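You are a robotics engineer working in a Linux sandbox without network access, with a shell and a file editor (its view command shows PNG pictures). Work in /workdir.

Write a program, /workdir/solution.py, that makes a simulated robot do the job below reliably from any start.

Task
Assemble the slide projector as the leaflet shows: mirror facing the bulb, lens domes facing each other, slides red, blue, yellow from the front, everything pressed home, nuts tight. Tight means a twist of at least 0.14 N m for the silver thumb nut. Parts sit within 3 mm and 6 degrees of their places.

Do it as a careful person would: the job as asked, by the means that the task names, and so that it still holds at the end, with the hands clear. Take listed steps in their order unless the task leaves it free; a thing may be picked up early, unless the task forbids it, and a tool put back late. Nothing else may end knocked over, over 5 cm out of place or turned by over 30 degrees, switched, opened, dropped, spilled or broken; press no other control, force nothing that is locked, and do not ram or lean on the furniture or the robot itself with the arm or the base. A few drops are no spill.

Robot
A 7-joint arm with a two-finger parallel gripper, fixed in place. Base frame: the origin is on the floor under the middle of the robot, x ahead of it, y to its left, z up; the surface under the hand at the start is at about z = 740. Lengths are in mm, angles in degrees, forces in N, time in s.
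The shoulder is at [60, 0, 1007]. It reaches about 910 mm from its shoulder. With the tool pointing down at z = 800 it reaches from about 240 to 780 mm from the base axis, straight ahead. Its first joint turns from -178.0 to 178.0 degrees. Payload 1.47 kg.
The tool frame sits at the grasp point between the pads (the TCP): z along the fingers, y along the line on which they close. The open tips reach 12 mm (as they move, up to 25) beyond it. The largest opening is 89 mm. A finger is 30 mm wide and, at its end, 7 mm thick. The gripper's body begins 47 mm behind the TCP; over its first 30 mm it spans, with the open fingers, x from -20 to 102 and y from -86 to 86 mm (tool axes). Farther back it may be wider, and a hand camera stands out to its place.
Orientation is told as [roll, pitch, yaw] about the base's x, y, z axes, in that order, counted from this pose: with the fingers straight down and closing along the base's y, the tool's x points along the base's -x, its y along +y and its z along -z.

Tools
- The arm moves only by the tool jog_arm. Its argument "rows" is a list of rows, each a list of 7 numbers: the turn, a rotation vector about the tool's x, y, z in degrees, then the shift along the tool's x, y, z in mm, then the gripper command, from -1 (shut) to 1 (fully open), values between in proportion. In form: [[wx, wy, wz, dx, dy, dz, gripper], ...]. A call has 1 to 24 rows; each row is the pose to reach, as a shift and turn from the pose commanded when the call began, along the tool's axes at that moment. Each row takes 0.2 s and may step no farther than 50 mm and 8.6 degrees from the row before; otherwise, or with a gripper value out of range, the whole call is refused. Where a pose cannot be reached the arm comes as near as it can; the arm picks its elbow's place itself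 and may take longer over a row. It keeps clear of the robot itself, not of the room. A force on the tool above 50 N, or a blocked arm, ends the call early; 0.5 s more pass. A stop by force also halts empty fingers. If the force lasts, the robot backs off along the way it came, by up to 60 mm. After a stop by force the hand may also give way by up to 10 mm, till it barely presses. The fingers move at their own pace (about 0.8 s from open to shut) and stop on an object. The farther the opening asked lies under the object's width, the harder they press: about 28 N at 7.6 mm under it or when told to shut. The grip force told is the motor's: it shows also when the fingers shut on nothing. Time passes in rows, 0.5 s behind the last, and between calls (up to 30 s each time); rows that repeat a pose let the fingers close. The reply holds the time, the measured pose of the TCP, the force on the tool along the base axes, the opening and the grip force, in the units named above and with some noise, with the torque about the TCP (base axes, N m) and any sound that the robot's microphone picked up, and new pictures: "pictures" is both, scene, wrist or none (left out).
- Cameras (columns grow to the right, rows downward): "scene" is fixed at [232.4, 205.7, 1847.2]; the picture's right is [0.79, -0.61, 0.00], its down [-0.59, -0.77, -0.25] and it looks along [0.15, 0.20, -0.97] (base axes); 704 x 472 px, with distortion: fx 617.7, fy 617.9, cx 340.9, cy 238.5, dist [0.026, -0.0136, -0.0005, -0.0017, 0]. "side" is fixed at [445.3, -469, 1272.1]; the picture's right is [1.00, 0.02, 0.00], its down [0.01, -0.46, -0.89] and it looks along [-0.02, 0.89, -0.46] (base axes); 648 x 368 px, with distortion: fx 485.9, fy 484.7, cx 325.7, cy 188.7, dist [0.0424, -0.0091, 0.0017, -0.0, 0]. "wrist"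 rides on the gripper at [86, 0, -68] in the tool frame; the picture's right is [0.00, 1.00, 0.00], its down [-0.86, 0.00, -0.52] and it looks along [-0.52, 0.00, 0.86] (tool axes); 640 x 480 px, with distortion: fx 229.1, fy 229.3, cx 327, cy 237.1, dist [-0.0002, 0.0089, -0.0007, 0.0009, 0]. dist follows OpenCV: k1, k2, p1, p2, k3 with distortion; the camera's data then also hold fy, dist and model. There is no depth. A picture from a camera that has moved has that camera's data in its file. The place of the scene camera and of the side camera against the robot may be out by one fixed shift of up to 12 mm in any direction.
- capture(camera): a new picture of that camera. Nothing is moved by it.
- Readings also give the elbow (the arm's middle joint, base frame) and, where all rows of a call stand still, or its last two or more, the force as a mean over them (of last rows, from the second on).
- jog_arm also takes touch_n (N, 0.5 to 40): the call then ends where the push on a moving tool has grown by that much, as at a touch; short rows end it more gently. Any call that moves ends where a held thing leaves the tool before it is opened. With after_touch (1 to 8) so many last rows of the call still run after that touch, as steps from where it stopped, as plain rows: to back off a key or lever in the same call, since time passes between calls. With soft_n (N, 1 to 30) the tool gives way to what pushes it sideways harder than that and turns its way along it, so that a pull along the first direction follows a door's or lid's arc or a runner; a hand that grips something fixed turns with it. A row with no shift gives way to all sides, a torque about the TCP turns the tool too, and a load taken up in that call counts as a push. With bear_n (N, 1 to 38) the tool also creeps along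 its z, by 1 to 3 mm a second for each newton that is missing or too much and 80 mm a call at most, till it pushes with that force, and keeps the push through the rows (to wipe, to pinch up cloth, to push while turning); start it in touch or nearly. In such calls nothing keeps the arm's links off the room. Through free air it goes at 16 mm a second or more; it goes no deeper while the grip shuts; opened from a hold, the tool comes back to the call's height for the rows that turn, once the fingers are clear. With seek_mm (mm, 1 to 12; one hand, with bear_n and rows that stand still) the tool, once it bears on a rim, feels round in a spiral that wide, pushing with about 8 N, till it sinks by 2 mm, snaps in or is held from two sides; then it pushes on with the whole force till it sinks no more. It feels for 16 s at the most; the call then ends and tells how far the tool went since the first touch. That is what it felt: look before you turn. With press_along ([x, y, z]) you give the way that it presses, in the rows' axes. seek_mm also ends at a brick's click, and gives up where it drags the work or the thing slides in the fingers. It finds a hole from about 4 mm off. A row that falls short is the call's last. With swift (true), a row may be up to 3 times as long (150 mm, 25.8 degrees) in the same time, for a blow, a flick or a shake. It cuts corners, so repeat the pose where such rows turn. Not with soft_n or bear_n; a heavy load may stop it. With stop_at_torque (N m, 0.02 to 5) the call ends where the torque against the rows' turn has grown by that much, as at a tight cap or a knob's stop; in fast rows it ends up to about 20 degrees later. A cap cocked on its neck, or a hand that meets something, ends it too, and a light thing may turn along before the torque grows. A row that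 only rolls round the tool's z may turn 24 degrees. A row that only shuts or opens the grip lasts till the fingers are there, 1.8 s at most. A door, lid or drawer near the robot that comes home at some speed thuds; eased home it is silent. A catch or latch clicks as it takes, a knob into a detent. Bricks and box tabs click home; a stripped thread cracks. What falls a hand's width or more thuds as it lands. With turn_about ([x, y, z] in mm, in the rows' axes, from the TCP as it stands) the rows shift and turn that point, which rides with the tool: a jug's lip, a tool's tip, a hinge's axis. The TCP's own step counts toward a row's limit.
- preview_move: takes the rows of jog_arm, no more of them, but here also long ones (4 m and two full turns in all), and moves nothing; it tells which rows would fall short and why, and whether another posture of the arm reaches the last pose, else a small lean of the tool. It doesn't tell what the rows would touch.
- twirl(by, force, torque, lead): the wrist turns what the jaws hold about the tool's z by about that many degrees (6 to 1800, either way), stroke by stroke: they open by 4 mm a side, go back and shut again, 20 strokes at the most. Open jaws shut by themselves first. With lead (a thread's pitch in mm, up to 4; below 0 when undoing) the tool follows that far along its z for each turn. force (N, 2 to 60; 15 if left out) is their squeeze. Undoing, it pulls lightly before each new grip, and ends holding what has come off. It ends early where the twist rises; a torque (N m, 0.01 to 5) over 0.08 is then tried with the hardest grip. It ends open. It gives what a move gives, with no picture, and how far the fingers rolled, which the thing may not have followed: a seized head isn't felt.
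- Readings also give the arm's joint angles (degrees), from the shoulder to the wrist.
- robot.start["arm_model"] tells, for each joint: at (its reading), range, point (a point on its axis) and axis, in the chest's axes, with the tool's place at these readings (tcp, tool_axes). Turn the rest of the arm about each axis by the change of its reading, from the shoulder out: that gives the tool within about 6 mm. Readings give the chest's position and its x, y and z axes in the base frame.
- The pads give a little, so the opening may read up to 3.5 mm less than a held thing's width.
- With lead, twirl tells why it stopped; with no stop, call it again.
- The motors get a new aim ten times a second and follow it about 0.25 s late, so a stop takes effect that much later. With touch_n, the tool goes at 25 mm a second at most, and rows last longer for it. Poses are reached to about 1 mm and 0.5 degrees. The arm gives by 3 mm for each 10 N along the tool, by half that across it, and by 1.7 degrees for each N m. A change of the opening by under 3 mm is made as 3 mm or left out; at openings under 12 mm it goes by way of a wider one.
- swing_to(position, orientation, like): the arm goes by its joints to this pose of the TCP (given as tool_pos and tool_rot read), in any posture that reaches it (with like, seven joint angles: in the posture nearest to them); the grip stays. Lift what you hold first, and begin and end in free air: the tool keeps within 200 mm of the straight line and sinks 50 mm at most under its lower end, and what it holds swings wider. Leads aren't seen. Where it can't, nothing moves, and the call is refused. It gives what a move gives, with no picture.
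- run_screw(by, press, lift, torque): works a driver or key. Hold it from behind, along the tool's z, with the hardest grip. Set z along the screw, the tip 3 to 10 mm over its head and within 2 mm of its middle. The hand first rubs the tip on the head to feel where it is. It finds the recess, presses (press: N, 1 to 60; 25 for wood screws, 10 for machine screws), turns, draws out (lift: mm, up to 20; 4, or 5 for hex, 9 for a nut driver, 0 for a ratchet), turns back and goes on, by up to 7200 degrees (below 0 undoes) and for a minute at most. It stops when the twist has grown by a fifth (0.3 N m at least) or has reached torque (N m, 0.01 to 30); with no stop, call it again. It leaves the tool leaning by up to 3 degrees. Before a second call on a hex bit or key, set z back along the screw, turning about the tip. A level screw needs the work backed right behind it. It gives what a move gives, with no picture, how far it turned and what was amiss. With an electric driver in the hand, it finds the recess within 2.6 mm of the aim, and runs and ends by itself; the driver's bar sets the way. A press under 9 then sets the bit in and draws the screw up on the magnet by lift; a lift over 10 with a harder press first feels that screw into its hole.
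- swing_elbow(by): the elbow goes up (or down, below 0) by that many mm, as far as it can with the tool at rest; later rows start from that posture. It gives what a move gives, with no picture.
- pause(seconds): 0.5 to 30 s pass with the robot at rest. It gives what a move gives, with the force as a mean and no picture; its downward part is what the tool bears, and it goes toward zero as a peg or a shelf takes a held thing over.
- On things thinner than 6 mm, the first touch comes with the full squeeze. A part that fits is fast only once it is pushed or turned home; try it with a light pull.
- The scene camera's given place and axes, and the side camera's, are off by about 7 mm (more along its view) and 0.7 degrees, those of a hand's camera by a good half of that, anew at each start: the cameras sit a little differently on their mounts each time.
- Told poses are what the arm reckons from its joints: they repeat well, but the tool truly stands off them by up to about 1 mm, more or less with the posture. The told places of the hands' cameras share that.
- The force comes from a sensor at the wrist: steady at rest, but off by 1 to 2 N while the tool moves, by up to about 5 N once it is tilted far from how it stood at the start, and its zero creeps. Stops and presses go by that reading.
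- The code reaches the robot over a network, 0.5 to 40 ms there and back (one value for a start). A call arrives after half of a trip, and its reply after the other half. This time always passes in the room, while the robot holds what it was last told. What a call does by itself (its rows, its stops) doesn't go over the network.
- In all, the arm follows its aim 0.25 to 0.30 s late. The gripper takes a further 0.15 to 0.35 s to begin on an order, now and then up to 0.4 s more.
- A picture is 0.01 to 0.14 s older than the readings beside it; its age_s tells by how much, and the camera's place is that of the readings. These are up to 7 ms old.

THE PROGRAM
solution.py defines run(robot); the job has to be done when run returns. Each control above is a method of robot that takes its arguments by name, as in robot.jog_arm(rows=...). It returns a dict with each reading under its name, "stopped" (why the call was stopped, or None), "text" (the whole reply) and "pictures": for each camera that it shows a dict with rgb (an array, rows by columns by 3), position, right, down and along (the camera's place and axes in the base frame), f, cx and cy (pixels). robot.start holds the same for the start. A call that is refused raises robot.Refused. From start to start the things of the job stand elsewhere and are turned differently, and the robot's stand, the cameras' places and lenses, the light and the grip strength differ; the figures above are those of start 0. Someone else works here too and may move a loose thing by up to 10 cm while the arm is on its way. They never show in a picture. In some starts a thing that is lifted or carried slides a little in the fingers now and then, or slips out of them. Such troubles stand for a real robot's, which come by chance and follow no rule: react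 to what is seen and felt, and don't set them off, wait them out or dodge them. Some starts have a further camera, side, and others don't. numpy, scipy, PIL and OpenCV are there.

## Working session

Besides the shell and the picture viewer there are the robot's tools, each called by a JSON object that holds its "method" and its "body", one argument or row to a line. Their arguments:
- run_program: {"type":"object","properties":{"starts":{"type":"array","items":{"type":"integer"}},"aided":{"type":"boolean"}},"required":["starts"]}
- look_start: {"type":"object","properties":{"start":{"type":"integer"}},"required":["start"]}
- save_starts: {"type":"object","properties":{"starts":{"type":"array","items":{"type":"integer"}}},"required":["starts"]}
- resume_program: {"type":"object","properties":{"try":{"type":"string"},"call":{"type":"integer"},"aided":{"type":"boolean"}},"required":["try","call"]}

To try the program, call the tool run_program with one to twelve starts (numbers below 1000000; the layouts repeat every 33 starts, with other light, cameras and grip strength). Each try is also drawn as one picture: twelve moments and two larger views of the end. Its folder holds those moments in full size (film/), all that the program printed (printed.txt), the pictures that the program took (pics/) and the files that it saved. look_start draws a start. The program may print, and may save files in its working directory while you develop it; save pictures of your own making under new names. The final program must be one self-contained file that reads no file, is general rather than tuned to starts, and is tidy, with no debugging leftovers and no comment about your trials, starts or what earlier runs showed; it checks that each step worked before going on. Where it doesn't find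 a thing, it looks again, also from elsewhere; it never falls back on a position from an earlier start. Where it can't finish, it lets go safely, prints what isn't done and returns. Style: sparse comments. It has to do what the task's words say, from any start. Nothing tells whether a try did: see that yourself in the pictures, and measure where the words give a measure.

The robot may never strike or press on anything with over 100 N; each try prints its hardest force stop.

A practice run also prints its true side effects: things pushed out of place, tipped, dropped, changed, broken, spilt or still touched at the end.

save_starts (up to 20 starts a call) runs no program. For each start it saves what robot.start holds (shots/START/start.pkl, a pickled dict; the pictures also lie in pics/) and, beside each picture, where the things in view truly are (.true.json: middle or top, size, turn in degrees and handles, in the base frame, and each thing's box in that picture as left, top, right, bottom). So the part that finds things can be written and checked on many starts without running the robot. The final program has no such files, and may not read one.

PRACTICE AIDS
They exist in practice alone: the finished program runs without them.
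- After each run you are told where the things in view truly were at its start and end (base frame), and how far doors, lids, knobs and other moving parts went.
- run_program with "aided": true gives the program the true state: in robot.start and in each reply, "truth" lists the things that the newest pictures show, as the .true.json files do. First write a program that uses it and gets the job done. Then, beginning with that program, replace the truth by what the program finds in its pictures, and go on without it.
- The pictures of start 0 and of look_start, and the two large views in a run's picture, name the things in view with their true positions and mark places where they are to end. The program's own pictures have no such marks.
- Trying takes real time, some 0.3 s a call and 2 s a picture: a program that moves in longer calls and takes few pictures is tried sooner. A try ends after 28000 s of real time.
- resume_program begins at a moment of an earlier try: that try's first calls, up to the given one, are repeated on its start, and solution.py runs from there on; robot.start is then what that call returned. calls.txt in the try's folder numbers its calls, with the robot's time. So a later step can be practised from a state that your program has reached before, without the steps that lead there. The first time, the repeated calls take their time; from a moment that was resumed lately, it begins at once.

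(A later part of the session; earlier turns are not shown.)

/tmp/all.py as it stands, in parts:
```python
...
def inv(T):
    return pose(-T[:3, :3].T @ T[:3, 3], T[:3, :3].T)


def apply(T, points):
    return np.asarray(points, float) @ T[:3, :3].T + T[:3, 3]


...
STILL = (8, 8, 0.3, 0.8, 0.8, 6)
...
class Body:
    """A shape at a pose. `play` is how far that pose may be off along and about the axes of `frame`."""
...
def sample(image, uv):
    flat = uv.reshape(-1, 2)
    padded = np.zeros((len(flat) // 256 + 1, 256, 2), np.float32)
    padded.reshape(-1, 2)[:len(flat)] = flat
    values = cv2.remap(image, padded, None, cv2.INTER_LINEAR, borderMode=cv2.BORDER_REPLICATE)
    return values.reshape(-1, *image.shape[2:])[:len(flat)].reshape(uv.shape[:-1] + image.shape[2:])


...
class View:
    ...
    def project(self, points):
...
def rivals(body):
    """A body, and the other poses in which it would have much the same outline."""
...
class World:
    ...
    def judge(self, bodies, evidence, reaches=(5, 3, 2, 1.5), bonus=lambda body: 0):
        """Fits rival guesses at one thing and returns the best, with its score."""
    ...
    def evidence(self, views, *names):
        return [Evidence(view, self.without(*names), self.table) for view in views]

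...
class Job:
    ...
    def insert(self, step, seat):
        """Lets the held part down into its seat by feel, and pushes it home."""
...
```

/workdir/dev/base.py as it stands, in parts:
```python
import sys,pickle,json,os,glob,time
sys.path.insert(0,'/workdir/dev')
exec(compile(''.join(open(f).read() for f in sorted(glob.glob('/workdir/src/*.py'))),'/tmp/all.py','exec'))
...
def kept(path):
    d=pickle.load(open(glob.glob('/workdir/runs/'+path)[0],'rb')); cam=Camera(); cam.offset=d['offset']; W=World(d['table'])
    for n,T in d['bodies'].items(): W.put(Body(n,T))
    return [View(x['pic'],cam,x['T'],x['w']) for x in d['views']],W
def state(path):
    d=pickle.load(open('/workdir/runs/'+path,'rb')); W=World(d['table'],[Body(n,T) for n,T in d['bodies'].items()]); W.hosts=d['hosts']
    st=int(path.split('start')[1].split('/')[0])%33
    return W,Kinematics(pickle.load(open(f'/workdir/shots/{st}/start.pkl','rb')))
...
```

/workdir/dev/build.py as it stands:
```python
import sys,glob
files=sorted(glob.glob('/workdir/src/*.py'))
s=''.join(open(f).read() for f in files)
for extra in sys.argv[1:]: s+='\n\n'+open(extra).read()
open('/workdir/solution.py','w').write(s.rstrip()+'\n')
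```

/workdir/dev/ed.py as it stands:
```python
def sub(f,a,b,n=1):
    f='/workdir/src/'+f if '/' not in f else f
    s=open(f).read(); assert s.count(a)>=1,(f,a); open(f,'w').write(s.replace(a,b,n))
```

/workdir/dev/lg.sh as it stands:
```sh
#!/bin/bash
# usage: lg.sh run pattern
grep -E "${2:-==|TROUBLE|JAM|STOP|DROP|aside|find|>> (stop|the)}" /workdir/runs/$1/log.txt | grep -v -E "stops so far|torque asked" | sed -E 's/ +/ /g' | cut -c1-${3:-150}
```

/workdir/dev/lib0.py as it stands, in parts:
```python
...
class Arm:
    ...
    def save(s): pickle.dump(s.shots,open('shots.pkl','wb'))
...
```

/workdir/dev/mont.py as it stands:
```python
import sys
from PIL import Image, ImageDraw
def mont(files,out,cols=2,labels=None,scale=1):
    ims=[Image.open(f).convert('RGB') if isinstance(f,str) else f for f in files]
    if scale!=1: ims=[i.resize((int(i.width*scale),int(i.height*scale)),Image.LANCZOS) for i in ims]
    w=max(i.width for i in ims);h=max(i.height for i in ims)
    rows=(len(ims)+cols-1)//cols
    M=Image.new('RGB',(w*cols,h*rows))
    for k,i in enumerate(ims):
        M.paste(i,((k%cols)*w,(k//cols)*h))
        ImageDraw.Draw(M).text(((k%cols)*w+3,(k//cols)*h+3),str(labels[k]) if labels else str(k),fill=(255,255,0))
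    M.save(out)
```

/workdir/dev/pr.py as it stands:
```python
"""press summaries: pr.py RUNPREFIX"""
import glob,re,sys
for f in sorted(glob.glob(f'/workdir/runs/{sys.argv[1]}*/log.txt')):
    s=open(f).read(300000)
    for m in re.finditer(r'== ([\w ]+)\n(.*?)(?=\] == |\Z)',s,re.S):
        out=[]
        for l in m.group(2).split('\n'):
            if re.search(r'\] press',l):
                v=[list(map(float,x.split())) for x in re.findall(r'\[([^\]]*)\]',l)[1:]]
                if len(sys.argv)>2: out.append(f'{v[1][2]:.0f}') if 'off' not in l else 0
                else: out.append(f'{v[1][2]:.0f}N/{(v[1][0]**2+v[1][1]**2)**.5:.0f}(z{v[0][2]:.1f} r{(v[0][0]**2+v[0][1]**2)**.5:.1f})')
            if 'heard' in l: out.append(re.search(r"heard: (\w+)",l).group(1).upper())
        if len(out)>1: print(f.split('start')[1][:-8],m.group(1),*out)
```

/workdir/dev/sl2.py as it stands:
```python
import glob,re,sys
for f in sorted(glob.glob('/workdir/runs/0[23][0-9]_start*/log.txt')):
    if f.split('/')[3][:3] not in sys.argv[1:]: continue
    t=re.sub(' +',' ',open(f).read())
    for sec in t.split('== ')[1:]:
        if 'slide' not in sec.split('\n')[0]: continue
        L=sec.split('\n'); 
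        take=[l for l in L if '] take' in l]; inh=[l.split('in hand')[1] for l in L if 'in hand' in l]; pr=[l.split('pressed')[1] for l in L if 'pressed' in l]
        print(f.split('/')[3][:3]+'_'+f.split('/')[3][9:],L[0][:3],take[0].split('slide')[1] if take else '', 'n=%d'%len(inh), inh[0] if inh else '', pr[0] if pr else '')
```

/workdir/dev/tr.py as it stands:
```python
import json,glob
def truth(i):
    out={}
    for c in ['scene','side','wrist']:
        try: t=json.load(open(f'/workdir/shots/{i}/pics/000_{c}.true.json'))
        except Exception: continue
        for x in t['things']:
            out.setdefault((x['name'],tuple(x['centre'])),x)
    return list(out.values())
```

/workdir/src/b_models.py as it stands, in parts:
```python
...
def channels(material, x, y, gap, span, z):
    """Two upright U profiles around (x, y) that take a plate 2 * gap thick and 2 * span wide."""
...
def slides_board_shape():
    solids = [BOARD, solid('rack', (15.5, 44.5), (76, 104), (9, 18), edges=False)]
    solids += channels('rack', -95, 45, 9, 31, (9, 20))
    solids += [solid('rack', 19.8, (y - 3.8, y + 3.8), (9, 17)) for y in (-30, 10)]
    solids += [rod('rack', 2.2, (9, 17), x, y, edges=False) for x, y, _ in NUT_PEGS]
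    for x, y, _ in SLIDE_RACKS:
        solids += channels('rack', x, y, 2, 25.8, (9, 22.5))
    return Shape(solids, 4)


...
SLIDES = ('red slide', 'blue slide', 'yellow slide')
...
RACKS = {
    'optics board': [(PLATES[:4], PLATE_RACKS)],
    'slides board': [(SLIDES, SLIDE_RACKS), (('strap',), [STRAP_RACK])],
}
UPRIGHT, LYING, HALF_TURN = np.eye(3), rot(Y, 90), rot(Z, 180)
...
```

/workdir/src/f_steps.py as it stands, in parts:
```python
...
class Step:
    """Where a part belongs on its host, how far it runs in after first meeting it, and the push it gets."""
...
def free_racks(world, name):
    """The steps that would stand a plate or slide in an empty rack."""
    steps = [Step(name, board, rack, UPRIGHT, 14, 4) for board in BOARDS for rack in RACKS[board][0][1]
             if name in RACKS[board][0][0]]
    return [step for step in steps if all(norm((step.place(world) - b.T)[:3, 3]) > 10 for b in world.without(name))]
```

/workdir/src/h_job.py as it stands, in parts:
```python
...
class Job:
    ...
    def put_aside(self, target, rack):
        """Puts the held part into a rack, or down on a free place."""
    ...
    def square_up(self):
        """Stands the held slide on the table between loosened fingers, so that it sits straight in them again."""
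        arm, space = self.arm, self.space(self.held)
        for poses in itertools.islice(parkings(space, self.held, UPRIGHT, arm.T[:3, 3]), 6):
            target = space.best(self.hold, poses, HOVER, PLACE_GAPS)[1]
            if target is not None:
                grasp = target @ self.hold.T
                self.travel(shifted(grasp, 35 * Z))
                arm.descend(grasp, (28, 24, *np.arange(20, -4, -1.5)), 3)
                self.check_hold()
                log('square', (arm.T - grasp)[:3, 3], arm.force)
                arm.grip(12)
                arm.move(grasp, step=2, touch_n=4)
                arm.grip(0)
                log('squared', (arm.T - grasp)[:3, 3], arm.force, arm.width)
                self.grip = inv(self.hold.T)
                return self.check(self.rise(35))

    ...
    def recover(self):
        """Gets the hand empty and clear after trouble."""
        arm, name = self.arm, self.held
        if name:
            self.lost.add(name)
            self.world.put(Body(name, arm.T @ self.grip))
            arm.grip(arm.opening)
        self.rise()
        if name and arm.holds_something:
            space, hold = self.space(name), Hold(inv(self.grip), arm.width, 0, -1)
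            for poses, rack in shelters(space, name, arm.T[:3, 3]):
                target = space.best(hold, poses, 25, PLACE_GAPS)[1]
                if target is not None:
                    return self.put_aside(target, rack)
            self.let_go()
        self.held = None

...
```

```bash
cd /workdir && python3 - <<'E'
import sys; sys.path.insert(0,'/workdir/dev')
from ed import sub
sub('b_models.py',"channels('rack', x, y, 2, 25.8, (9, 22.5))","channels('rack', x, y, 2, 25.8, (9, 31))")
sub('f_steps.py','''    steps = [Step(name, board, rack, UPRIGHT, 14, 4) for board in BOARDS for rack in RACKS[board][0][1]
             if name in RACKS[board][0][0]]''','''    steps = [Step(name, board, rack, UPRIGHT, 22 if name in SLIDES else 14, 4)
             for board in BOARDS for rack in RACKS[board][0][1] if name in RACKS[board][0][0]]''')
E
cat > /tmp/t.py <<'E'
exec(open('/workdir/dev/base.py').read())
for d in sorted(glob.glob('/workdir/runs/02[239]_start*')):
    out=[]
    for c in ('red','blue','yellow'):
        fs=sorted(glob.glob(f'{d}/k???_{c}_slide.pkl')); n=c+' slide'
        if not fs: continue
        V,W0=kept(fs[0][len('/workdir/runs/'):]); W,_=state(d[len('/workdir/runs/'):]+f'/state_{c}_slide.pkl')
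        b=W.judge(rivals(Body(n,W[n].T,STILL)),W.evidence(V,n),(8,5,3,2,1.5,1.5))
        y=lambda T:(inv(W['slides board'].T)@T)[1,3]+90
        out.append('%s survey %4.1f old %4.1f new %4.1f (%.2f %.2f)'%(c[:3],y(W[n].T),y(W0[n].T),y(b.T),*b.scores))
    print(d[-3:],' | '.join(out))
E
python3 /tmp/t.py
```

```text
t31 red survey  0.1 old  0.1 new  0.0 (0.84 0.79) | blu survey  0.0 old  0.0 new  0.2 (0.70 0.78) | yel survey  0.2 old  0.2 new -0.2 (0.86 0.70)
t32 red survey  0.0 old  0.0 new  0.6 (0.91 0.79) | blu survey  0.0 old  0.0 new  0.2 (0.51 0.79) | yel survey  0.3 old  0.3 new  0.3 (0.83 0.76)
t61 red survey  0.3 old  0.3 new  0.7 (0.82 0.73) | blu survey  0.2 old  0.2 new  0.6 (0.76 0.78) | yel survey  0.2 old  0.2 new  0.6 (0.74 0.75)
t62 red survey  0.6 old  0.6 new  0.3 (0.80 0.71) | blu survey  0.4 old  0.4 new  0.3 (0.61 0.69) | yel survey  0.4 old  0.4 new  0.5 (0.85 0.72)
t66 red survey  0.3 old  0.3 new  0.5 (0.78 0.74) | blu survey  0.2 old  0.2 new  0.1 (0.53 0.83) | yel survey  0.3 old  0.3 new  0.5 (0.89 0.78)
t67 red survey  1.1 old  1.1 new  0.9 (0.76 0.65) | blu survey  0.1 old  0.1 new  1.0 (0.64 0.68) | yel survey  0.9 old  0.9 new  0.7 (0.74 0.69)
t68 
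t69 red survey  0.6 old  0.6 new  0.8 (0.87 0.77) | blu survey  0.2 old  0.2 new -0.1 (0.73 0.79) | yel survey  0.2 old  0.2 new  0.3 (0.91 0.77)
t72 red survey -0.2 old -0.2 new -0.1 (0.97 0.74) | blu survey -0.0 old -0.0 new  2.0 (0.50 0.69) | yel survey  0.4 old  0.4 new  0.3 (0.90 0.76)
t73 
t75 red survey  0.5 old  0.5 new  0.3 (0.84 0.73) | blu survey  0.3 old  0.3 new  0.5 (0.67 0.71) | yel survey  0.2 old  0.2 new  0.0 (0.89 0.77)
t77 red survey -0.1 old -0.1 new -0.7 (0.89 0.72) | blu survey -0.1 old -0.1 new -0.7 (0.68 0.77) | yel survey -0.5 old -0.5 new -0.7 (0.75 0.73)
t79 red survey  0.3 old  0.3 new  0.2 (0.86 0.77) | blu survey  0.1 old  0.1 new -0.1 (0.76 0.75) | yel survey  0.4 old  0.4 new  0.4 (0.89 0.79)
t82 red survey  0.2 old  0.2 new -0.0 (0.74 0.77) | blu survey  0.1 old  0.1 new  0.1 (0.65 0.73) | yel survey  0.2 old  0.2 new -0.2 (1.00 0.72)
101 red survey  0.5 old  0.5 new  0.4 (0.78 0.69) | blu survey  0.2 old  0.2 new  0.3 (0.73 0.81) | yel survey  1.7 old  1.7 new -0.5 (0.95 0.75)
106 red survey  0.8 old  0.8 new  0.9 (0.84 0.68) | blu survey  0.7 old  0.7 new  0.8 (0.62 0.69) | yel survey  0.7 old  0.7 new  1.0 (0.93 0.74)
t70 red survey  0.2 old  0.2 new  0.8 (0.87 0.76) | blu survey  0.0 old  0.0 new  0.1 (0.71 0.80) | yel survey  0.1 old  0.1 new  0.3 (0.88 0.82)
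t74 red survey  0.6 old  0.6 new  1.0 (0.81 0.71) | blu survey -0.1 old -0.1 new  0.6 (0.53 0.75) | yel survey  0.5 old  0.5 new -0.1 (0.78 0.73)
t76 red survey  0.4 old  0.4 new  0.4 (0.63 0.69) | blu survey  0.2 old  0.2 new  1.0 (0.67 0.82) | yel survey  0.4 old  0.4 new  1.1 (0.82 0.77)
t85 red survey  0.6 old  0.6 new  0.6 (0.85 0.73) | blu survey  0.3 old  0.3 new  0.5 (0.67 0.75) | yel survey  0.4 old  0.4 new  0.3 (0.82 0.78)
t86 red survey  0.6 old  0.6 new  0.8 (0.86 0.75) | blu survey  0.0 old  0.0 new  0.4 (0.67 0.76) | yel survey  0.7 old  0.7 new  0.3 (0.85 0.73)
t87 red survey  0.6 old  0.6 new  0.7 (0.82 0.61)
```

```bash
cd /workdir && python3 - <<'E'
import sys; sys.path.insert(0,'/workdir/dev')
from ed import sub
sub('h_job.py','''        """Gets the hand empty and clear after trouble."""
        arm, name = self.arm, self.held
''','''        """Gets the hand empty and clear after trouble. A part that would not go into a rack is laid down."""
        arm, name = self.arm, self.held
        first_go = name not in self.lost
''')
sub('h_job.py','''                if target is not None:
                    return self.put_aside(target, rack)''','''                if target is not None and (first_go or not rack):
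                    return self.put_aside(target, rack)''')
E
python3 dev/final.py && cp solution.py /tmp/final_a.py; python3 dev/build.py dev/dbg.py
```

```text
2191 lines; long: []
unused []
unread attrs set()
```

{"method": "run_program", "body": {
  "starts": [110,111,112,113,114,115,116,117,121,122]
}}

```text
start 110: the program ran to its end; ended at 1127 s after 454 calls; force stops 0; side effects: none; picture: runs/033_start110/film.png
truly, at the start (base frame, mm): projector bed middle [444.0, 553.0, 788.0], turned -47.0 degrees; black-framed mirror middle [50.0, 704.0, 779.0], turned -33.0 degrees; condenser lens middle [11.0, 729.0, 779.0], turned -33.0 degrees; condenser lens middle [95.0, 675.0, 779.0], turned -33.0 degrees; green heat filter middle [135.0, 650.0, 779.0], turned -33.0 degrees; red lamp house middle [100.0, 828.0, 797.0], turned 52.0 degrees; cream slide carrier middle [573.0, 382.0, 770.0], turned -45.0 degrees; red glass slide middle [501.0, 261.0, 774.0], turned -45.0 degrees; blue glass slide middle [530.0, 233.0, 774.0], turned -45.0 degrees; yellow glass slide middle [473.0, 290.0, 774.0], turned -45.0 degrees; black lens barrel middle [792.0, 332.0, 769.0], turned -130.0 degrees; brass strap middle [601.0, 276.0, 761.0], turned -45.0 degrees; projector bulb middle [208.0, 529.0, 752.0], turned -80.0 degrees; black chimney cowl middle [283.0, 788.0, 759.0], turned 107.0 degrees; cream tilt knob middle [703.0, 243.0, 758.0], turned -5.0 degrees; silver thumb nut middle [572.0, 184.0, 755.0], turned -45.0 degrees
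truly, at the end (base frame, mm): projector bed middle [444.0, 553.0, 788.0], turned -47.0 degrees; black-framed mirror middle [349.0, 654.0, 796.0], turned -47.0 degrees; condenser lens middle [399.0, 602.0, 796.0], turned -47.0 degrees; condenser lens middle [433.0, 564.0, 796.0], turned 133.0 degrees; green heat filter middle [416.0, 583.0, 796.0], turned -46.0 degrees; red lamp house middle [391.0, 609.0, 808.0], turned -47.0 degrees; cream slide carrier middle [464.0, 533.0, 781.0], turned 133.0 degrees; red glass slide middle [422.0, 494.0, 802.0], turned -47.0 degrees; blue glass slide middle [463.0, 532.0, 802.0], turned -47.0 degrees; yellow glass slide middle [506.0, 572.0, 802.0], turned 134.0 degrees; black lens barrel middle [514.0, 479.0, 796.0], turned -47.0 degrees; brass strap middle [509.0, 485.0, 821.0], turned -47.0 degrees; projector bulb middle [373.0, 629.0, 797.0], turned -22.0 degrees; black chimney cowl middle [372.0, 629.0, 856.0], turned 139.0 degrees; cream tilt knob middle [505.0, 418.0, 773.0], turned 108.0 degrees; silver thumb nut middle [536.0, 510.0, 831.0], turned -81.0 degrees
The projector is assembled.

start 111: the program ran to its end; ended at 1018 s after 400 calls; force stops 0; side effects: none; picture: runs/033_start111/film.png
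truly, at the start (base frame, mm): projector bed middle [485.0, 314.0, 788.0], turned -139.0 degrees; black-framed mirror middle [114.0, 531.0, 779.0], turned -37.0 degrees; condenser lens middle [76.0, 559.0, 779.0], turned -37.0 degrees; condenser lens middle [156.0, 500.0, 779.0], turned -37.0 degrees; green heat filter middle [194.0, 471.0, 779.0], turned -37.0 degrees; red lamp house middle [180.0, 703.0, 797.0], turned -107.0 degrees; cream slide carrier middle [739.0, 247.0, 761.0], turned 37.0 degrees; red glass slide middle [519.0, 92.0, 774.0], turned -43.0 degrees; blue glass slide middle [549.0, 65.0, 774.0], turned -43.0 degrees; yellow glass slide middle [490.0, 120.0, 774.0], turned -43.0 degrees; black lens barrel middle [712.0, 156.0, 774.0], turned -44.0 degrees; brass strap middle [618.0, 110.0, 761.0], turned -43.0 degrees; projector bulb middle [205.0, 413.0, 761.0], turned -129.0 degrees; black chimney cowl middle [317.0, 509.0, 758.0], turned 73.0 degrees; cream tilt knob middle [701.0, 72.0, 758.0], turned -63.0 degrees; silver thumb nut middle [593.0, 17.0, 755.0], turned -43.0 degrees
truly, at the end (base frame, mm): projector bed middle [485.0, 314.0, 788.0], turned -139.0 degrees; black-framed mirror middle [590.0, 406.0, 796.0], turned -139.0 degrees; condenser lens middle [535.0, 357.0, 796.0], turned -139.0 degrees; condenser lens middle [497.0, 325.0, 796.0], turned 41.0 degrees; green heat filter middle [517.0, 340.0, 796.0], turned -139.0 degrees; red lamp house middle [541.0, 364.0, 808.0], turned -139.0 degrees; cream slide carrier middle [465.0, 295.0, 781.0], turned 41.0 degrees; red glass slide middle [427.0, 339.0, 802.0], turned 41.0 degrees; blue glass slide middle [465.0, 295.0, 802.0], turned -139.0 degrees; yellow glass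 slide middle [503.0, 251.0, 802.0], turned -139.0 degrees; black lens barrel middle [409.0, 246.0, 795.0], turned -139.0 degrees; brass strap middle [415.0, 251.0, 821.0], turned -139.0 degrees; projector bulb middle [564.0, 382.0, 797.0], turned -89.0 degrees; black chimney cowl middle [562.0, 382.0, 856.0], turned 82.0 degrees; cream tilt knob middle [348.0, 258.0, 773.0], turned 29.0 degrees; silver thumb nut middle [439.0, 224.0, 831.0], turned -43.0 degrees
The projector is assembled.

start 112: the program ran to its end; ended at 1103 s after 432 calls; force stops 0; side effects: none; picture: runs/033_start112/film.png
truly, at the start (base frame, mm): projector bed middle [341.0, 397.0, 788.0], turned 156.0 degrees; black-framed mirror middle [-3.0, 586.0, 779.0], turned -48.0 degrees; condenser lens middle [-35.0, 620.0, 779.0], turned -48.0 degrees; condenser lens middle [32.0, 546.0, 779.0], turned -48.0 degrees; green heat filter middle [64.0, 511.0, 779.0], turned -48.0 degrees; red lamp house middle [79.0, 775.0, 796.0], turned 93.0 degrees; cream slide carrier middle [556.0, 270.0, 770.0], turned -47.0 degrees; red glass slide middle [481.0, 153.0, 774.0], turned -47.0 degrees; blue glass slide middle [508.0, 123.0, 774.0], turned -47.0 degrees; yellow glass slide middle [453.0, 182.0, 774.0], turned -47.0 degrees; black lens barrel middle [687.0, 271.0, 771.0], turned -150.0 degrees; brass strap middle [580.0, 163.0, 761.0], turned -47.0 degrees; projector bulb middle [70.0, 483.0, 761.0], turned -138.0 degrees; black chimney cowl middle [149.0, 550.0, 759.0], turned -42.0 degrees; cream tilt knob middle [727.0, 165.0, 758.0], turned -103.0 degrees; silver thumb nut middle [549.0, 72.0, 755.0], turned -47.0 degrees
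truly, at the end (base frame, mm): projector bed middle [341.0, 397.0, 788.0], turned 156.0 degrees; black-framed mirror middle [468.0, 341.0, 796.0], turned 156.0 degrees; condenser lens middle [401.0, 370.0, 796.0], turned 156.0 degrees; condenser lens middle [355.0, 390.0, 796.0], turned -23.0 degrees; green heat filter middle [378.0, 380.0, 796.0], turned 157.0 degrees; red lamp house middle [410.0, 366.0, 808.0], turned 156.0 degrees; cream slide carrier middle [315.0, 408.0, 781.0], turned -24.0 degrees; red glass slide middle [338.0, 461.0, 802.0], turned -24.0 degrees; blue glass slide middle [315.0, 408.0, 802.0], turned -24.0 degrees; yellow glass slide middle [292.0, 355.0, 802.0], turned -24.0 degrees; black lens barrel middle [247.0, 437.0, 795.0], turned 156.0 degrees; brass strap middle [255.0, 435.0, 821.0], turned -23.0 degrees; projector bulb middle [436.0, 355.0, 797.0], turned 108.0 degrees; black chimney cowl middle [436.0, 354.0, 856.0], turned -132.0 degrees; cream tilt knob middle [232.0, 498.0, 773.0], turned 40.0 degrees; silver thumb nut middle [240.0, 400.0, 831.0], turned 40.0 degrees
The projector is assembled.

start 113: the program ran to its end; ended at 1054 s after 418 calls; force stops 0; side effects: none; picture: runs/033_start113/film.png
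truly, at the start (base frame, mm): projector bed middle [413.0, 467.0, 788.0], turned -24.0 degrees; black-framed mirror middle [66.0, 644.0, 779.0], turned -42.0 degrees; condenser lens middle [31.0, 676.0, 779.0], turned -42.0 degrees; condenser lens middle [106.0, 609.0, 779.0], turned -42.0 degrees; green heat filter middle [141.0, 577.0, 779.0], turned -42.0 degrees; red lamp house middle [190.0, 792.0, 797.0], turned -109.0 degrees; cream slide carrier middle [573.0, 311.0, 770.0], turned -45.0 degrees; red glass slide middle [502.0, 191.0, 774.0], turned -45.0 degrees; blue glass slide middle [530.0, 163.0, 774.0], turned -45.0 degrees; yellow glass slide middle [474.0, 219.0, 774.0], turned -45.0 degrees; black lens barrel middle [697.0, 248.0, 774.0], turned -46.0 degrees; brass strap middle [601.0, 205.0, 761.0], turned -45.0 degrees; projector bulb middle [176.0, 546.0, 780.0], turned -42.0 degrees; black chimney cowl middle [156.0, 657.0, 759.0], turned -136.0 degrees; cream tilt knob middle [697.0, 129.0, 758.0], turned -103.0 degrees; silver thumb nut middle [591.0, 112.0, 755.0], turned 47.0 degrees
truly, at the end (base frame, mm): projector bed middle [413.0, 467.0, 788.0], turned -24.0 degrees; black-framed mirror middle [286.0, 524.0, 796.0], turned -24.0 degrees; condenser lens middle [353.0, 494.0, 796.0], turned -24.0 degrees; condenser lens middle [398.0, 473.0, 796.0], turned 156.0 degrees; green heat filter middle [376.0, 484.0, 796.0], turned 156.0 degrees; red lamp house middle [343.0, 497.0, 808.0], turned -24.0 degrees; cream slide carrier middle [439.0, 456.0, 781.0], turned -24.0 degrees; red glass slide middle [416.0, 403.0, 802.0], turned -24.0 degrees; blue glass slide middle [438.0, 456.0, 802.0], turned -24.0 degrees; yellow glass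 slide middle [462.0, 508.0, 802.0], turned -24.0 degrees; black lens barrel middle [506.0, 426.0, 796.0], turned -24.0 degrees; brass strap middle [499.0, 429.0, 821.0], turned 156.0 degrees; projector bulb middle [318.0, 509.0, 797.0], turned -72.0 degrees; black chimney cowl middle [317.0, 509.0, 856.0], turned 169.0 degrees; cream tilt knob middle [521.0, 365.0, 773.0], turned -148.0 degrees; silver thumb nut middle [514.0, 463.0, 831.0], turned 103.0 degrees
The projector is assembled.

start 114: the program ran to its end; ended at 1003 s after 392 calls; force stops 0; side effects: none; picture: runs/033_start114/film.png
truly, at the start (base frame, mm): projector bed middle [443.0, 396.0, 788.0], turned 39.0 degrees; black-framed mirror middle [78.0, 605.0, 779.0], turned -49.0 degrees; condenser lens middle [47.0, 640.0, 779.0], turned -49.0 degrees; condenser lens middle [113.0, 565.0, 779.0], turned -49.0 degrees; green heat filter middle [144.0, 530.0, 779.0], turned -49.0 degrees; red lamp house middle [152.0, 797.0, 795.0], turned 75.0 degrees; cream slide carrier middle [631.0, 310.0, 770.0], turned 20.0 degrees; red glass slide middle [534.0, 136.0, 774.0], turned -41.0 degrees; blue glass slide middle [565.0, 110.0, 774.0], turned -41.0 degrees; yellow glass slide middle [504.0, 162.0, 774.0], turned -41.0 degrees; black lens barrel middle [725.0, 206.0, 774.0], turned -42.0 degrees; brass strap middle [632.0, 157.0, 761.0], turned -41.0 degrees; projector bulb middle [175.0, 495.0, 780.0], turned -49.0 degrees; black chimney cowl middle [222.0, 558.0, 759.0], turned 97.0 degrees; cream tilt knob middle [781.0, 165.0, 758.0], turned 152.0 degrees; silver thumb nut middle [610.0, 63.0, 755.0], turned -41.0 degrees
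truly, at the end (base frame, mm): projector bed middle [443.0, 396.0, 788.0], turned 39.0 degrees; black-framed mirror middle [335.0, 310.0, 796.0], turned 39.0 degrees; condenser lens middle [392.0, 355.0, 796.0], turned 39.0 degrees; condenser lens middle [431.0, 387.0, 796.0], turned -141.0 degrees; green heat filter middle [411.0, 371.0, 796.0], turned -141.0 degrees; red lamp house middle [384.0, 348.0, 808.0], turned 39.0 degrees; cream slide carrier middle [465.0, 414.0, 781.0], turned 38.0 degrees; red glass slide middle [501.0, 368.0, 802.0], turned 38.0 degrees; blue glass slide middle [465.0, 414.0, 802.0], turned 38.0 degrees; yellow glass slide middle [429.0, 459.0, 802.0], turned 38.0 degrees; black lens barrel middle [523.0, 460.0, 796.0], turned 39.0 degrees; brass strap middle [517.0, 456.0, 821.0], turned 39.0 degrees; projector bulb middle [362.0, 331.0, 797.0], turned -71.0 degrees; black chimney cowl middle [362.0, 330.0, 856.0], turned 16.0 degrees; cream tilt knob middle [583.0, 446.0, 773.0], turned -45.0 degrees; silver thumb nut middle [494.0, 484.0, 831.0], turned 24.0 degrees
The projector is assembled.

start 115: the program ran to its end; ended at 988 s after 390 calls; force stops 0; side effects: none; picture: runs/033_start115/film.png
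truly, at the start (base frame, mm): projector bed middle [311.0, 354.0, 788.0], turned -44.0 degrees; black-framed mirror middle [-40.0, 581.0, 779.0], turned -53.0 degrees; condenser lens middle [-68.0, 619.0, 779.0], turned -53.0 degrees; condenser lens middle [-8.0, 539.0, 779.0], turned -53.0 degrees; green heat filter middle [21.0, 502.0, 779.0], turned -53.0 degrees; red lamp house middle [126.0, 746.0, 795.0], turned -76.0 degrees; cream slide carrier middle [541.0, 244.0, 770.0], turned 124.0 degrees; red glass slide middle [431.0, 120.0, 774.0], turned -45.0 degrees; blue glass slide middle [460.0, 92.0, 774.0], turned -45.0 degrees; yellow glass slide middle [403.0, 148.0, 774.0], turned -45.0 degrees; black lens barrel middle [669.0, 264.0, 765.0], turned -153.0 degrees; brass strap middle [530.0, 134.0, 761.0], turned -45.0 degrees; projector bulb middle [49.0, 464.0, 780.0], turned -53.0 degrees; black chimney cowl middle [19.0, 628.0, 759.0], turned 26.0 degrees; cream tilt knob middle [607.0, 59.0, 758.0], turned 141.0 degrees; silver thumb nut middle [502.0, 42.0, 755.0], turned -45.0 degrees
truly, at the end (base frame, mm): projector bed middle [311.0, 354.0, 788.0], turned -44.0 degrees; black-framed mirror middle [211.0, 451.0, 796.0], turned -44.0 degrees; condenser lens middle [264.0, 400.0, 796.0], turned -44.0 degrees; condenser lens middle [300.0, 365.0, 796.0], turned 136.0 degrees; green heat filter middle [282.0, 383.0, 796.0], turned -44.0 degrees; red lamp house middle [256.0, 406.0, 808.0], turned -44.0 degrees; cream slide carrier middle [332.0, 335.0, 781.0], turned -44.0 degrees; red glass slide middle [292.0, 292.0, 802.0], turned -44.0 degrees; blue glass slide middle [331.0, 334.0, 802.0], turned -44.0 degrees; yellow glass slide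 middle [372.0, 376.0, 802.0], turned -44.0 degrees; black lens barrel middle [385.0, 283.0, 795.0], turned -44.0 degrees; brass strap middle [379.0, 289.0, 821.0], turned -44.0 degrees; projector bulb middle [236.0, 426.0, 797.0], turned -89.0 degrees; black chimney cowl middle [236.0, 426.0, 856.0], turned 61.0 degrees; cream tilt knob middle [379.0, 222.0, 773.0], turned -97.0 degrees; silver thumb nut middle [405.0, 316.0, 831.0], turned 5.0 degrees
The projector is assembled.

start 116: the program ran to its end; ended at 1305 s after 507 calls; force stops 0; side effects: none; picture: runs/033_start116/film.png
truly, at the start (base frame, mm): projector bed middle [415.0, 362.0, 788.0], turned -133.0 degrees; black-framed mirror middle [112.0, 493.0, 779.0], turned -36.0 degrees; condenser lens middle [74.0, 521.0, 779.0], turned -36.0 degrees; condenser lens middle [154.0, 461.0, 779.0], turned -36.0 degrees; green heat filter middle [192.0, 433.0, 779.0], turned -36.0 degrees; red lamp house middle [264.0, 679.0, 795.0], turned 107.0 degrees; cream slide carrier middle [634.0, 212.0, 770.0], turned -50.0 degrees; red glass slide middle [553.0, 99.0, 774.0], turned -50.0 degrees; blue glass slide middle [579.0, 68.0, 774.0], turned -50.0 degrees; yellow glass slide middle [527.0, 130.0, 774.0], turned -50.0 degrees; black lens barrel middle [779.0, 210.0, 770.0], turned 62.0 degrees; brass strap middle [653.0, 104.0, 761.0], turned -50.0 degrees; projector bulb middle [230.0, 405.0, 780.0], turned -36.0 degrees; black chimney cowl middle [377.0, 577.0, 756.0], turned -116.0 degrees; cream tilt knob middle [483.0, 59.0, 749.0], turned -131.0 degrees; silver thumb nut middle [596.0, 23.0, 755.0], turned -103.0 degrees
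truly, at the end (base frame, mm): projector bed middle [415.0, 362.0, 788.0], turned -133.0 degrees; black-framed mirror middle [510.0, 463.0, 796.0], turned -133.0 degrees; condenser lens middle [461.0, 410.0, 796.0], turned -133.0 degrees; condenser lens middle [426.0, 373.0, 796.0], turned 47.0 degrees; green heat filter middle [443.0, 392.0, 796.0], turned -133.0 degrees; red lamp house middle [467.0, 416.0, 808.0], turned -134.0 degrees; cream slide carrier middle [397.0, 341.0, 781.0], turned 47.0 degrees; red glass slide middle [354.0, 381.0, 802.0], turned 47.0 degrees; blue glass slide middle [397.0, 341.0, 802.0], turned -133.0 degrees; yellow glass slide middle [439.0, 301.0, 802.0], turned -133.0 degrees; black lens barrel middle [346.0, 288.0, 795.0], turned -133.0 degrees; brass strap middle [352.0, 293.0, 821.0], turned -133.0 degrees; projector bulb middle [487.0, 437.0, 797.0], turned -91.0 degrees; black chimney cowl middle [486.0, 437.0, 856.0], turned -107.0 degrees; cream tilt knob middle [284.0, 293.0, 773.0], turned -101.0 degrees; silver thumb nut middle [324.0, 319.0, 831.0], turned -50.0 degrees
The projector is assembled.

start 117: the program ran to its end; ended at 1001 s after 378 calls; force stops 0; side effects: none; picture: runs/033_start117/film.png
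truly, at the start (base frame, mm): projector bed middle [356.0, 343.0, 788.0], turned 40.0 degrees; black-framed mirror middle [52.0, 500.0, 779.0], turned -51.0 degrees; condenser lens middle [22.0, 536.0, 779.0], turned -51.0 degrees; condenser lens middle [86.0, 459.0, 779.0], turned -51.0 degrees; green heat filter middle [115.0, 422.0, 779.0], turned -51.0 degrees; red lamp house middle [139.0, 688.0, 794.0], turned 142.0 degrees; cream slide carrier middle [653.0, 259.0, 761.0], turned 25.0 degrees; red glass slide middle [477.0, 39.0, 774.0], turned -37.0 degrees; blue glass slide middle [509.0, 15.0, 774.0], turned -37.0 degrees; yellow glass slide middle [445.0, 63.0, 774.0], turned -37.0 degrees; black lens barrel middle [662.0, 123.0, 774.0], turned -37.0 degrees; brass strap middle [573.0, 67.0, 761.0], turned -37.0 degrees; projector bulb middle [145.0, 386.0, 780.0], turned -51.0 degrees; black chimney cowl middle [194.0, 466.0, 759.0], turned 19.0 degrees; cream tilt knob middle [594.0, -98.0, 758.0], turned -58.0 degrees; silver thumb nut middle [558.0, -28.0, 755.0], turned -37.0 degrees
truly, at the end (base frame, mm): projector bed middle [356.0, 343.0, 788.0], turned 40.0 degrees; black-framed mirror middle [249.0, 255.0, 796.0], turned 39.0 degrees; condenser lens middle [305.0, 301.0, 796.0], turned 40.0 degrees; condenser lens middle [343.0, 333.0, 796.0], turned -140.0 degrees; green heat filter middle [324.0, 318.0, 796.0], turned -140.0 degrees; red lamp house middle [297.0, 294.0, 808.0], turned 40.0 degrees; cream slide carrier middle [377.0, 361.0, 781.0], turned 39.0 degrees; red glass slide middle [414.0, 317.0, 802.0], turned 39.0 degrees; blue glass slide middle [377.0, 362.0, 802.0], turned 39.0 degrees; yellow glass slide middle [341.0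, 406.0, 802.0], turned 39.0 degrees; black lens barrel middle [434.0, 408.0, 795.0], turned 40.0 degrees; brass strap middle [428.0, 403.0, 821.0], turned 40.0 degrees; projector bulb middle [276.0, 277.0, 797.0], turned -80.0 degrees; black chimney cowl middle [275.0, 276.0, 856.0], turned 5.0 degrees; cream tilt knob middle [495.0, 395.0, 773.0], turned -11.0 degrees; silver thumb nut middle [405.0, 432.0, 831.0], turned 61.0 degrees
The projector is assembled.

start 121: the program ran to its end; ended at 978 s after 379 calls; force stops 0; side effects: none; picture: runs/033_start121/film.png
truly, at the start (base frame, mm): projector bed middle [445.0, 395.0, 788.0], turned 29.0 degrees; black-framed mirror middle [81.0, 604.0, 779.0], turned -57.0 degrees; condenser lens middle [55.0, 643.0, 779.0], turned -57.0 degrees; condenser lens middle [110.0, 559.0, 779.0], turned -57.0 degrees; green heat filter middle [136.0, 520.0, 779.0], turned -57.0 degrees; red lamp house middle [237.0, 784.0, 794.0], turned 39.0 degrees; cream slide carrier middle [619.0, 274.0, 770.0], turned -49.0 degrees; red glass slide middle [539.0, 159.0, 774.0], turned -49.0 degrees; blue glass slide middle [565.0, 129.0, 774.0], turned -49.0 degrees; yellow glass slide middle [513.0, 189.0, 774.0], turned -49.0 degrees; black lens barrel middle [716.0, 257.0, 774.0], turned -180.0 degrees; brass strap middle [639.0, 166.0, 761.0], turned -49.0 degrees; projector bulb middle [162.0, 481.0, 780.0], turned -57.0 degrees; black chimney cowl middle [213.0, 494.0, 759.0], turned -153.0 degrees; cream tilt knob middle [774.0, 215.0, 758.0], turned -150.0 degrees; silver thumb nut middle [604.0, 76.0, 755.0], turned -49.0 degrees
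truly, at the end (base frame, mm): projector bed middle [445.0, 395.0, 788.0], turned 29.0 degrees; black-framed mirror middle [323.0, 327.0, 796.0], turned 29.0 degrees; condenser lens middle [387.0, 363.0, 796.0], turned 29.0 degrees; condenser lens middle [431.0, 387.0, 796.0], turned -151.0 degrees; green heat filter middle [409.0, 375.0, 796.0], turned -151.0 degrees; red lamp house middle [378.0, 357.0, 808.0], turned 29.0 degrees; cream slide carrier middle [469.0, 409.0, 781.0], turned 29.0 degrees; red glass slide middle [497.0, 359.0, 802.0], turned 29.0 degrees; blue glass slide middle [469.0, 409.0, 802.0], turned 29.0 degrees; yellow glass slide middle [441.0, 459.0, 802.0], turned 29.0 degrees; black lens barrel middle [533.0, 445.0, 795.0], turned 29.0 degrees; brass strap middle [527.0, 441.0, 821.0], turned 29.0 degrees; projector bulb middle [354.0, 344.0, 797.0], turned -88.0 degrees; black chimney cowl middle [354.0, 343.0, 856.0], turned -155.0 degrees; cream tilt knob middle [591.0, 421.0, 773.0], turned -25.0 degrees; silver thumb nut middle [509.0, 473.0, 831.0], turned -65.0 degrees
The projector is assembled.

start 122: the program ran to its end; ended at 1078 s after 426 calls; force stops 0; side effects: none; picture: runs/033_start122/film.png
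truly, at the start (base frame, mm): projector bed middle [429.0, 324.0, 788.0], turned -153.0 degrees; black-framed mirror middle [35.0, 587.0, 779.0], turned -51.0 degrees; condenser lens middle [5.0, 623.0, 779.0], turned -51.0 degrees; condenser lens middle [69.0, 546.0, 779.0], turned -51.0 degrees; green heat filter middle [99.0, 510.0, 779.0], turned -51.0 degrees; red lamp house middle [121.0, 710.0, 797.0], turned 112.0 degrees; cream slide carrier middle [704.0, 282.0, 761.0], turned -123.0 degrees; red glass slide middle [502.0, 120.0, 774.0], turned -45.0 degrees; blue glass slide middle [530.0, 92.0, 774.0], turned -45.0 degrees; yellow glass slide middle [474.0, 148.0, 774.0], turned -45.0 degrees; black lens barrel middle [697.0, 177.0, 774.0], turned -46.0 degrees; brass strap middle [601.0, 134.0, 761.0], turned -45.0 degrees; projector bulb middle [129.0, 473.0, 780.0], turned -51.0 degrees; black chimney cowl middle [303.0, 625.0, 756.0], turned -145.0 degrees; cream tilt knob middle [618.0, 65.0, 758.0], turned 57.0 degrees; silver thumb nut middle [570.0, 29.0, 755.0], turned -2.0 degrees
truly, at the end (base frame, mm): projector bed middle [429.0, 323.0, 788.0], turned -153.0 degrees; black-framed mirror middle [553.0, 386.0, 796.0], turned -153.0 degrees; condenser lens middle [488.0, 353.0, 796.0], turned -153.0 degrees; condenser lens middle [443.0, 331.0, 796.0], turned 27.0 degrees; green heat filter middle [465.0, 342.0, 796.0], turned -153.0 degrees; red lamp house middle [496.0, 357.0, 808.0], turned -153.0 degrees; cream slide carrier middle [404.0, 311.0, 781.0], turned -153.0 degrees; red glass slide middle [378.0, 363.0, 802.0], turned 27.0 degrees; blue glass slide middle [404.0, 311.0, 802.0], turned 27.0 degrees; yellow glass slide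 middle [430.0, 259.0, 802.0], turned 27.0 degrees; black lens barrel middle [338.0, 278.0, 795.0], turned -153.0 degrees; brass strap middle [345.0, 282.0, 821.0], turned 27.0 degrees; projector bulb middle [522.0, 370.0, 797.0], turned -93.0 degrees; black chimney cowl middle [521.0, 370.0, 856.0], turned 145.0 degrees; cream tilt knob middle [282.0, 304.0, 773.0], turned 173.0 degrees; silver thumb nut middle [362.0, 248.0, 831.0], turned -37.0 degrees
The projector is assembled.
```

```bash
cd /workdir; for s in 110 111 112 113 114 115 116 117 121 122; do echo "--- $s"; dev/lg.sh 033_start$s "TROUBLE|JAM|STOP|aside|find |shove|square|left the tool|thud|crack" 130; done; python3 dev/pr.py 033 s; python3 dev/sl2.py 033 | grep -v "n=1 "
```

```text
--- 110
[373] >> stopped in row 2: the held thing left the tool; the commanded pose is now the measured one []
[373] TROUBLE stopped in row 2: the held thing left the tool; the commanded pose is now the measured one
[385] find yellow slide [1.29 0.64] [468.36 284.7 784.67] [-0.03 -0.36 0.93]
[391] find close yellow slide [2.12 0.72] [468.54 284.85 785.33] [ 0.03 -0.38 -0.92]
[435] square [0.13 0.21 6.31] [-0.3 -0.2 -0.3]
[438] squared [-0.57 0.01 -0.19] [-0.2 0.1 -0.6] 2.9
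--- 111
[291] aside nut 2 [ 669.9 -140. 740.05] None
--- 112
[29] aside bulb [324.25 195.42 751.7 ] None
[42] find bulb [2.19 0.46] [312.25 219.79 751.75] [-1. -0. 0.]
[48] find close bulb [2.36 0.44] [312.45 219.78 751.87] [-1. 0. 0.]
--- 113
[276] >> stopped in row 1: the held thing left the tool; the commanded pose is now the measured one []
[276] TROUBLE stopped in row 1: the held thing left the tool; the commanded pose is now the measured one
[289] find nut 1 [0.74 0.6 ] [590.5 112.01 755.24] [0. 0. 1.]
[295] find close nut 1 [0.92 0.58] [590.53 111.95 755.09] [0. 0. 1.]
--- 114
--- 115
--- 116
[304] find nut 1 [0.4 0.57] [650.3 -25.25 755.09] [-0. -0. 1.]
[310] find close nut 1 [0.75 0.57] [650.36 -25.1 754.85] [-0. -0. 1.]
[382] >> stopped in row 4: the held thing left the tool; the commanded pose is now the measured one []
[382] TROUBLE stopped in row 4: the held thing left the tool; the commanded pose is now the measured one
[394] find red slide [0.69 0.52] [552.28 99.79 774.14] [ 0.01 -0.01 1. ]
[400] find close red slide [1.56 0.6 ] [552.22 100.02 774.11] [ 0.01 0.01 -1. ]
[420] square [0.6 0.3 6.21] [-0.9 0.7 1.5]
[423] squared [-0.5 -0.2 0.01] [-0.8 0.7 1.2] 2.8
[456] square [0.2 0.3 4.21] [-1.2 0.2 1.4]
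[459] squared [-0.1 -0.7 -0.09] [-1.2 0.4 0.7] 2.8
[490] square [ 0.1 -0.3 7.21] [-1.2 0.7 1.3]
[493] squared [-0.2 -0.1 -0.09] [-1.3 0.3 1.1] 2.8
--- 117
--- 121
--- 122
[118] >> stopped in row 4: the held thing left the tool; the commanded pose is now the measured one []
[118] TROUBLE stopped in row 4: the held thing left the tool; the commanded pose is now the measured one
[130] find lens 1 [1.27 0.57] [ 1.41 628.55 778.3 ] [0.02 0. 1. ]
[136] find close lens 1 [1.58 0.48] [ 2.2 628.62 778.85] [ 0. -0. 1.]
110 bulb 15 10 18 SNAP 25
110 knob 12 11 18 25 SNAP 33
110 cowl 12 10 SNAP 17
111 bulb 14 10 18 SNAP 25
111 knob 12 11 SNAP 19
111 cowl 11 10 18 25 SNAP 32
112 bulb 14 10 18 SNAP 25
112 knob 11 10 18 SNAP 23
112 cowl 11 9 18 SNAP 25
113 bulb 15 10 18 SNAP 27
113 knob 12 10 18 25 SNAP 32
113 cowl 12 10 SNAP 17
114 bulb 15 10 19 SNAP 25
114 knob 12 10 18 25 SNAP 32
114 cowl 12 9 17 SNAP 26
115 bulb 15 10 18 24 SNAP 32
115 knob 11 9 18 SNAP 25
115 cowl 12 10 SNAP 18
116 bulb 13 10 18 SNAP 25
116 knob 11 10 17 26 SNAP 33
116 cowl 12 11 SNAP 19
117 bulb 14 10 18 SNAP 25
117 knob 11 10 19 SNAP 25
117 cowl 12 10 18 SNAP 26
121 bulb 14 10 18 SNAP 25
121 knob 12 11 18 SNAP 25
121 cowl 11 10 SNAP 19
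122 bulb 15 10 SNAP 18
122 knob 11 11 17 SNAP 25
122 cowl 11 11 SNAP 18
033_110 yel  3.1 3 23 [15, 15] n=4  [-1.52 -0. 0.83 0.01 0. -0. ] 0.54  [ 0.48 0.43 -1.23] [-0.1 0.1 4.5]
033_116 red  2.4 3 23 [0, 0] n=2  [ 3.14 0.12 0. -0.45 -0. 0. ] 0.62  [ 0.39 0.55 -0.74] [-1.7 0.4 5.2]
033_116 blu  2.4 3 23 [1, 0] n=2  [ 1.67 0.08 0. -0.3 -0. 0. ] 0.66  [ 0.67 0.53 -0.9 ] [-3.4 -1.3 9.6]
033_116 yel  2.4 3 23 [0, 0] n=2  [ 3.23 0.07 0. -0.26 0. 0. ] 0.55  [ 0.8 0.25 -1.27] [-2.6 -0.3 4.9]
```

View /workdir/runs/033_start112/film.png

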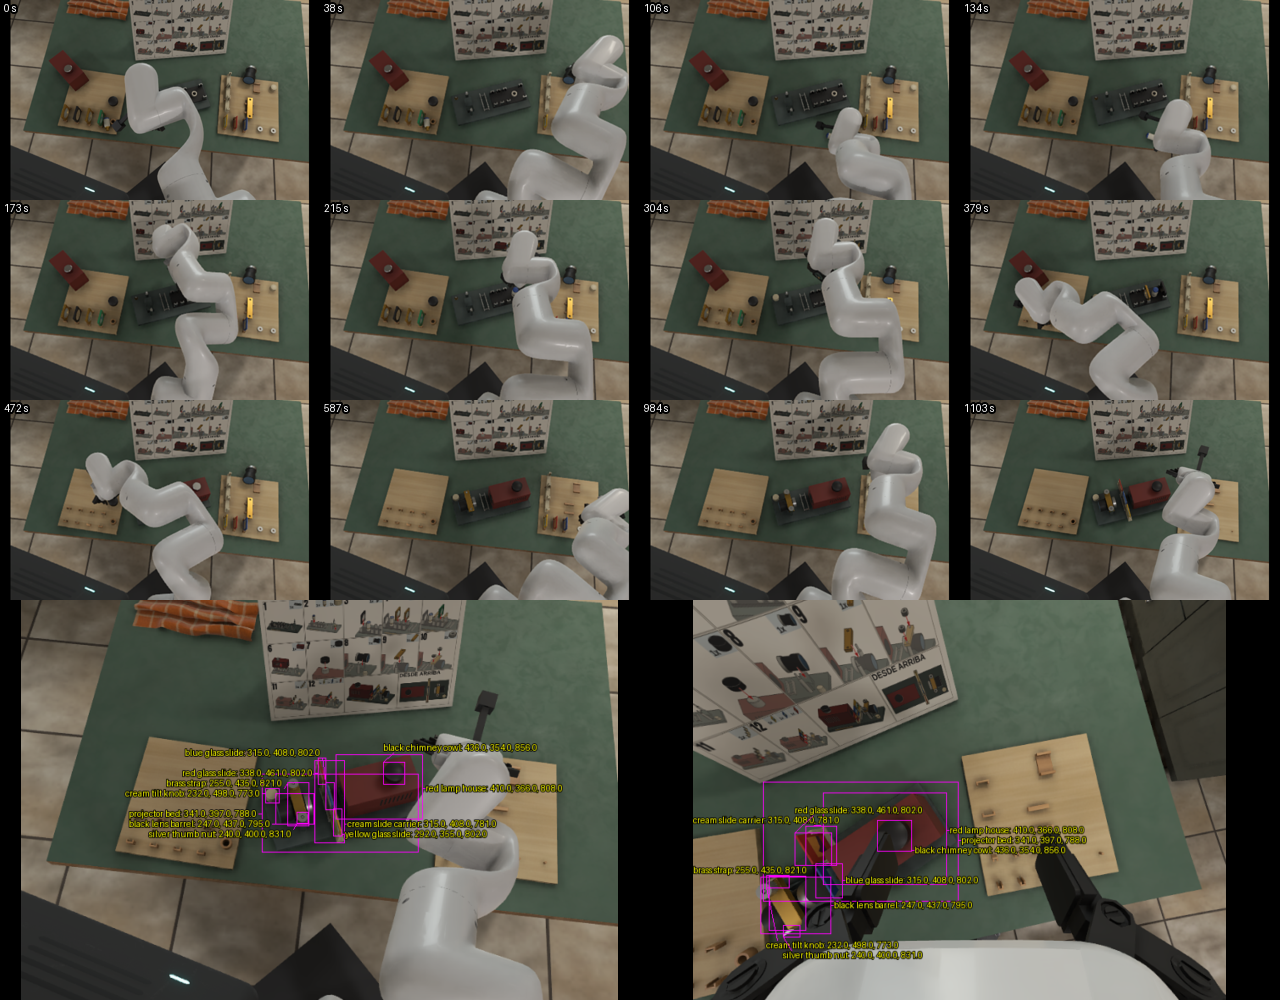

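```bash
cd /workdir && ls runs/033_start112/film | head -40; ls runs/033_start112/pics | head -5; ls runs/033_start112/pics | wc -l; ls runs/033_start11[16]/pics runs/033_start122/pics | grep side | head; cat > /tmp/t.py <<'E'
exec(open('/workdir/dev/base.py').read())
ims=[]
for run in ('033_start112','033_start113'):
    best=[]
    for f in sorted(glob.glob(f'/workdir/runs/{run}/k*.pkl')):
        V,W=kept(f[len('/workdir/runs/'):]); T=W['leaflet'].T
        s,y=np.mgrid[110:0:-0.25,20:-215:-0.25]
        P=apply(T,np.stack([s*np.sin(np.radians(28)),y,s*np.cos(np.radians(28))],-1))
        for v in V:
            uv,d=v.project(P[::20,::20])
            if sample(v.clear,np.float32(uv))[:,24:].mean()>0.97 and d.min()>20: best.append((cv2.contourArea(cv2.convexHull(np.float32(uv[:,24:].reshape(-1,2)))),v,P))
        best=sorted(best,key=lambda b:-b[0])[:1]
    _,v,P=best[0]; ims.append(sample(v.rgb,np.float32(v.project(P)[0])))
Image.fromarray((255*(np.concatenate(ims)/255)**0.6).astype('u1')).save('/tmp/o.png')
E
python3 /tmp/t.py
```

```text
00_0s.png
01_38s.png
02_106s.png
03_134s.png
04_173s.png
05_215s.png
06_304s.png
07_379s.png
08_472s.png
09_587s.png
10_984s.png
11_1103s.png
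000_scene.json
000_scene.png
000_side.json
000_side.png
000_wrist.json
150
000_side.json
000_side.png
000_side.json
000_side.png
000_side.json
000_side.png
```

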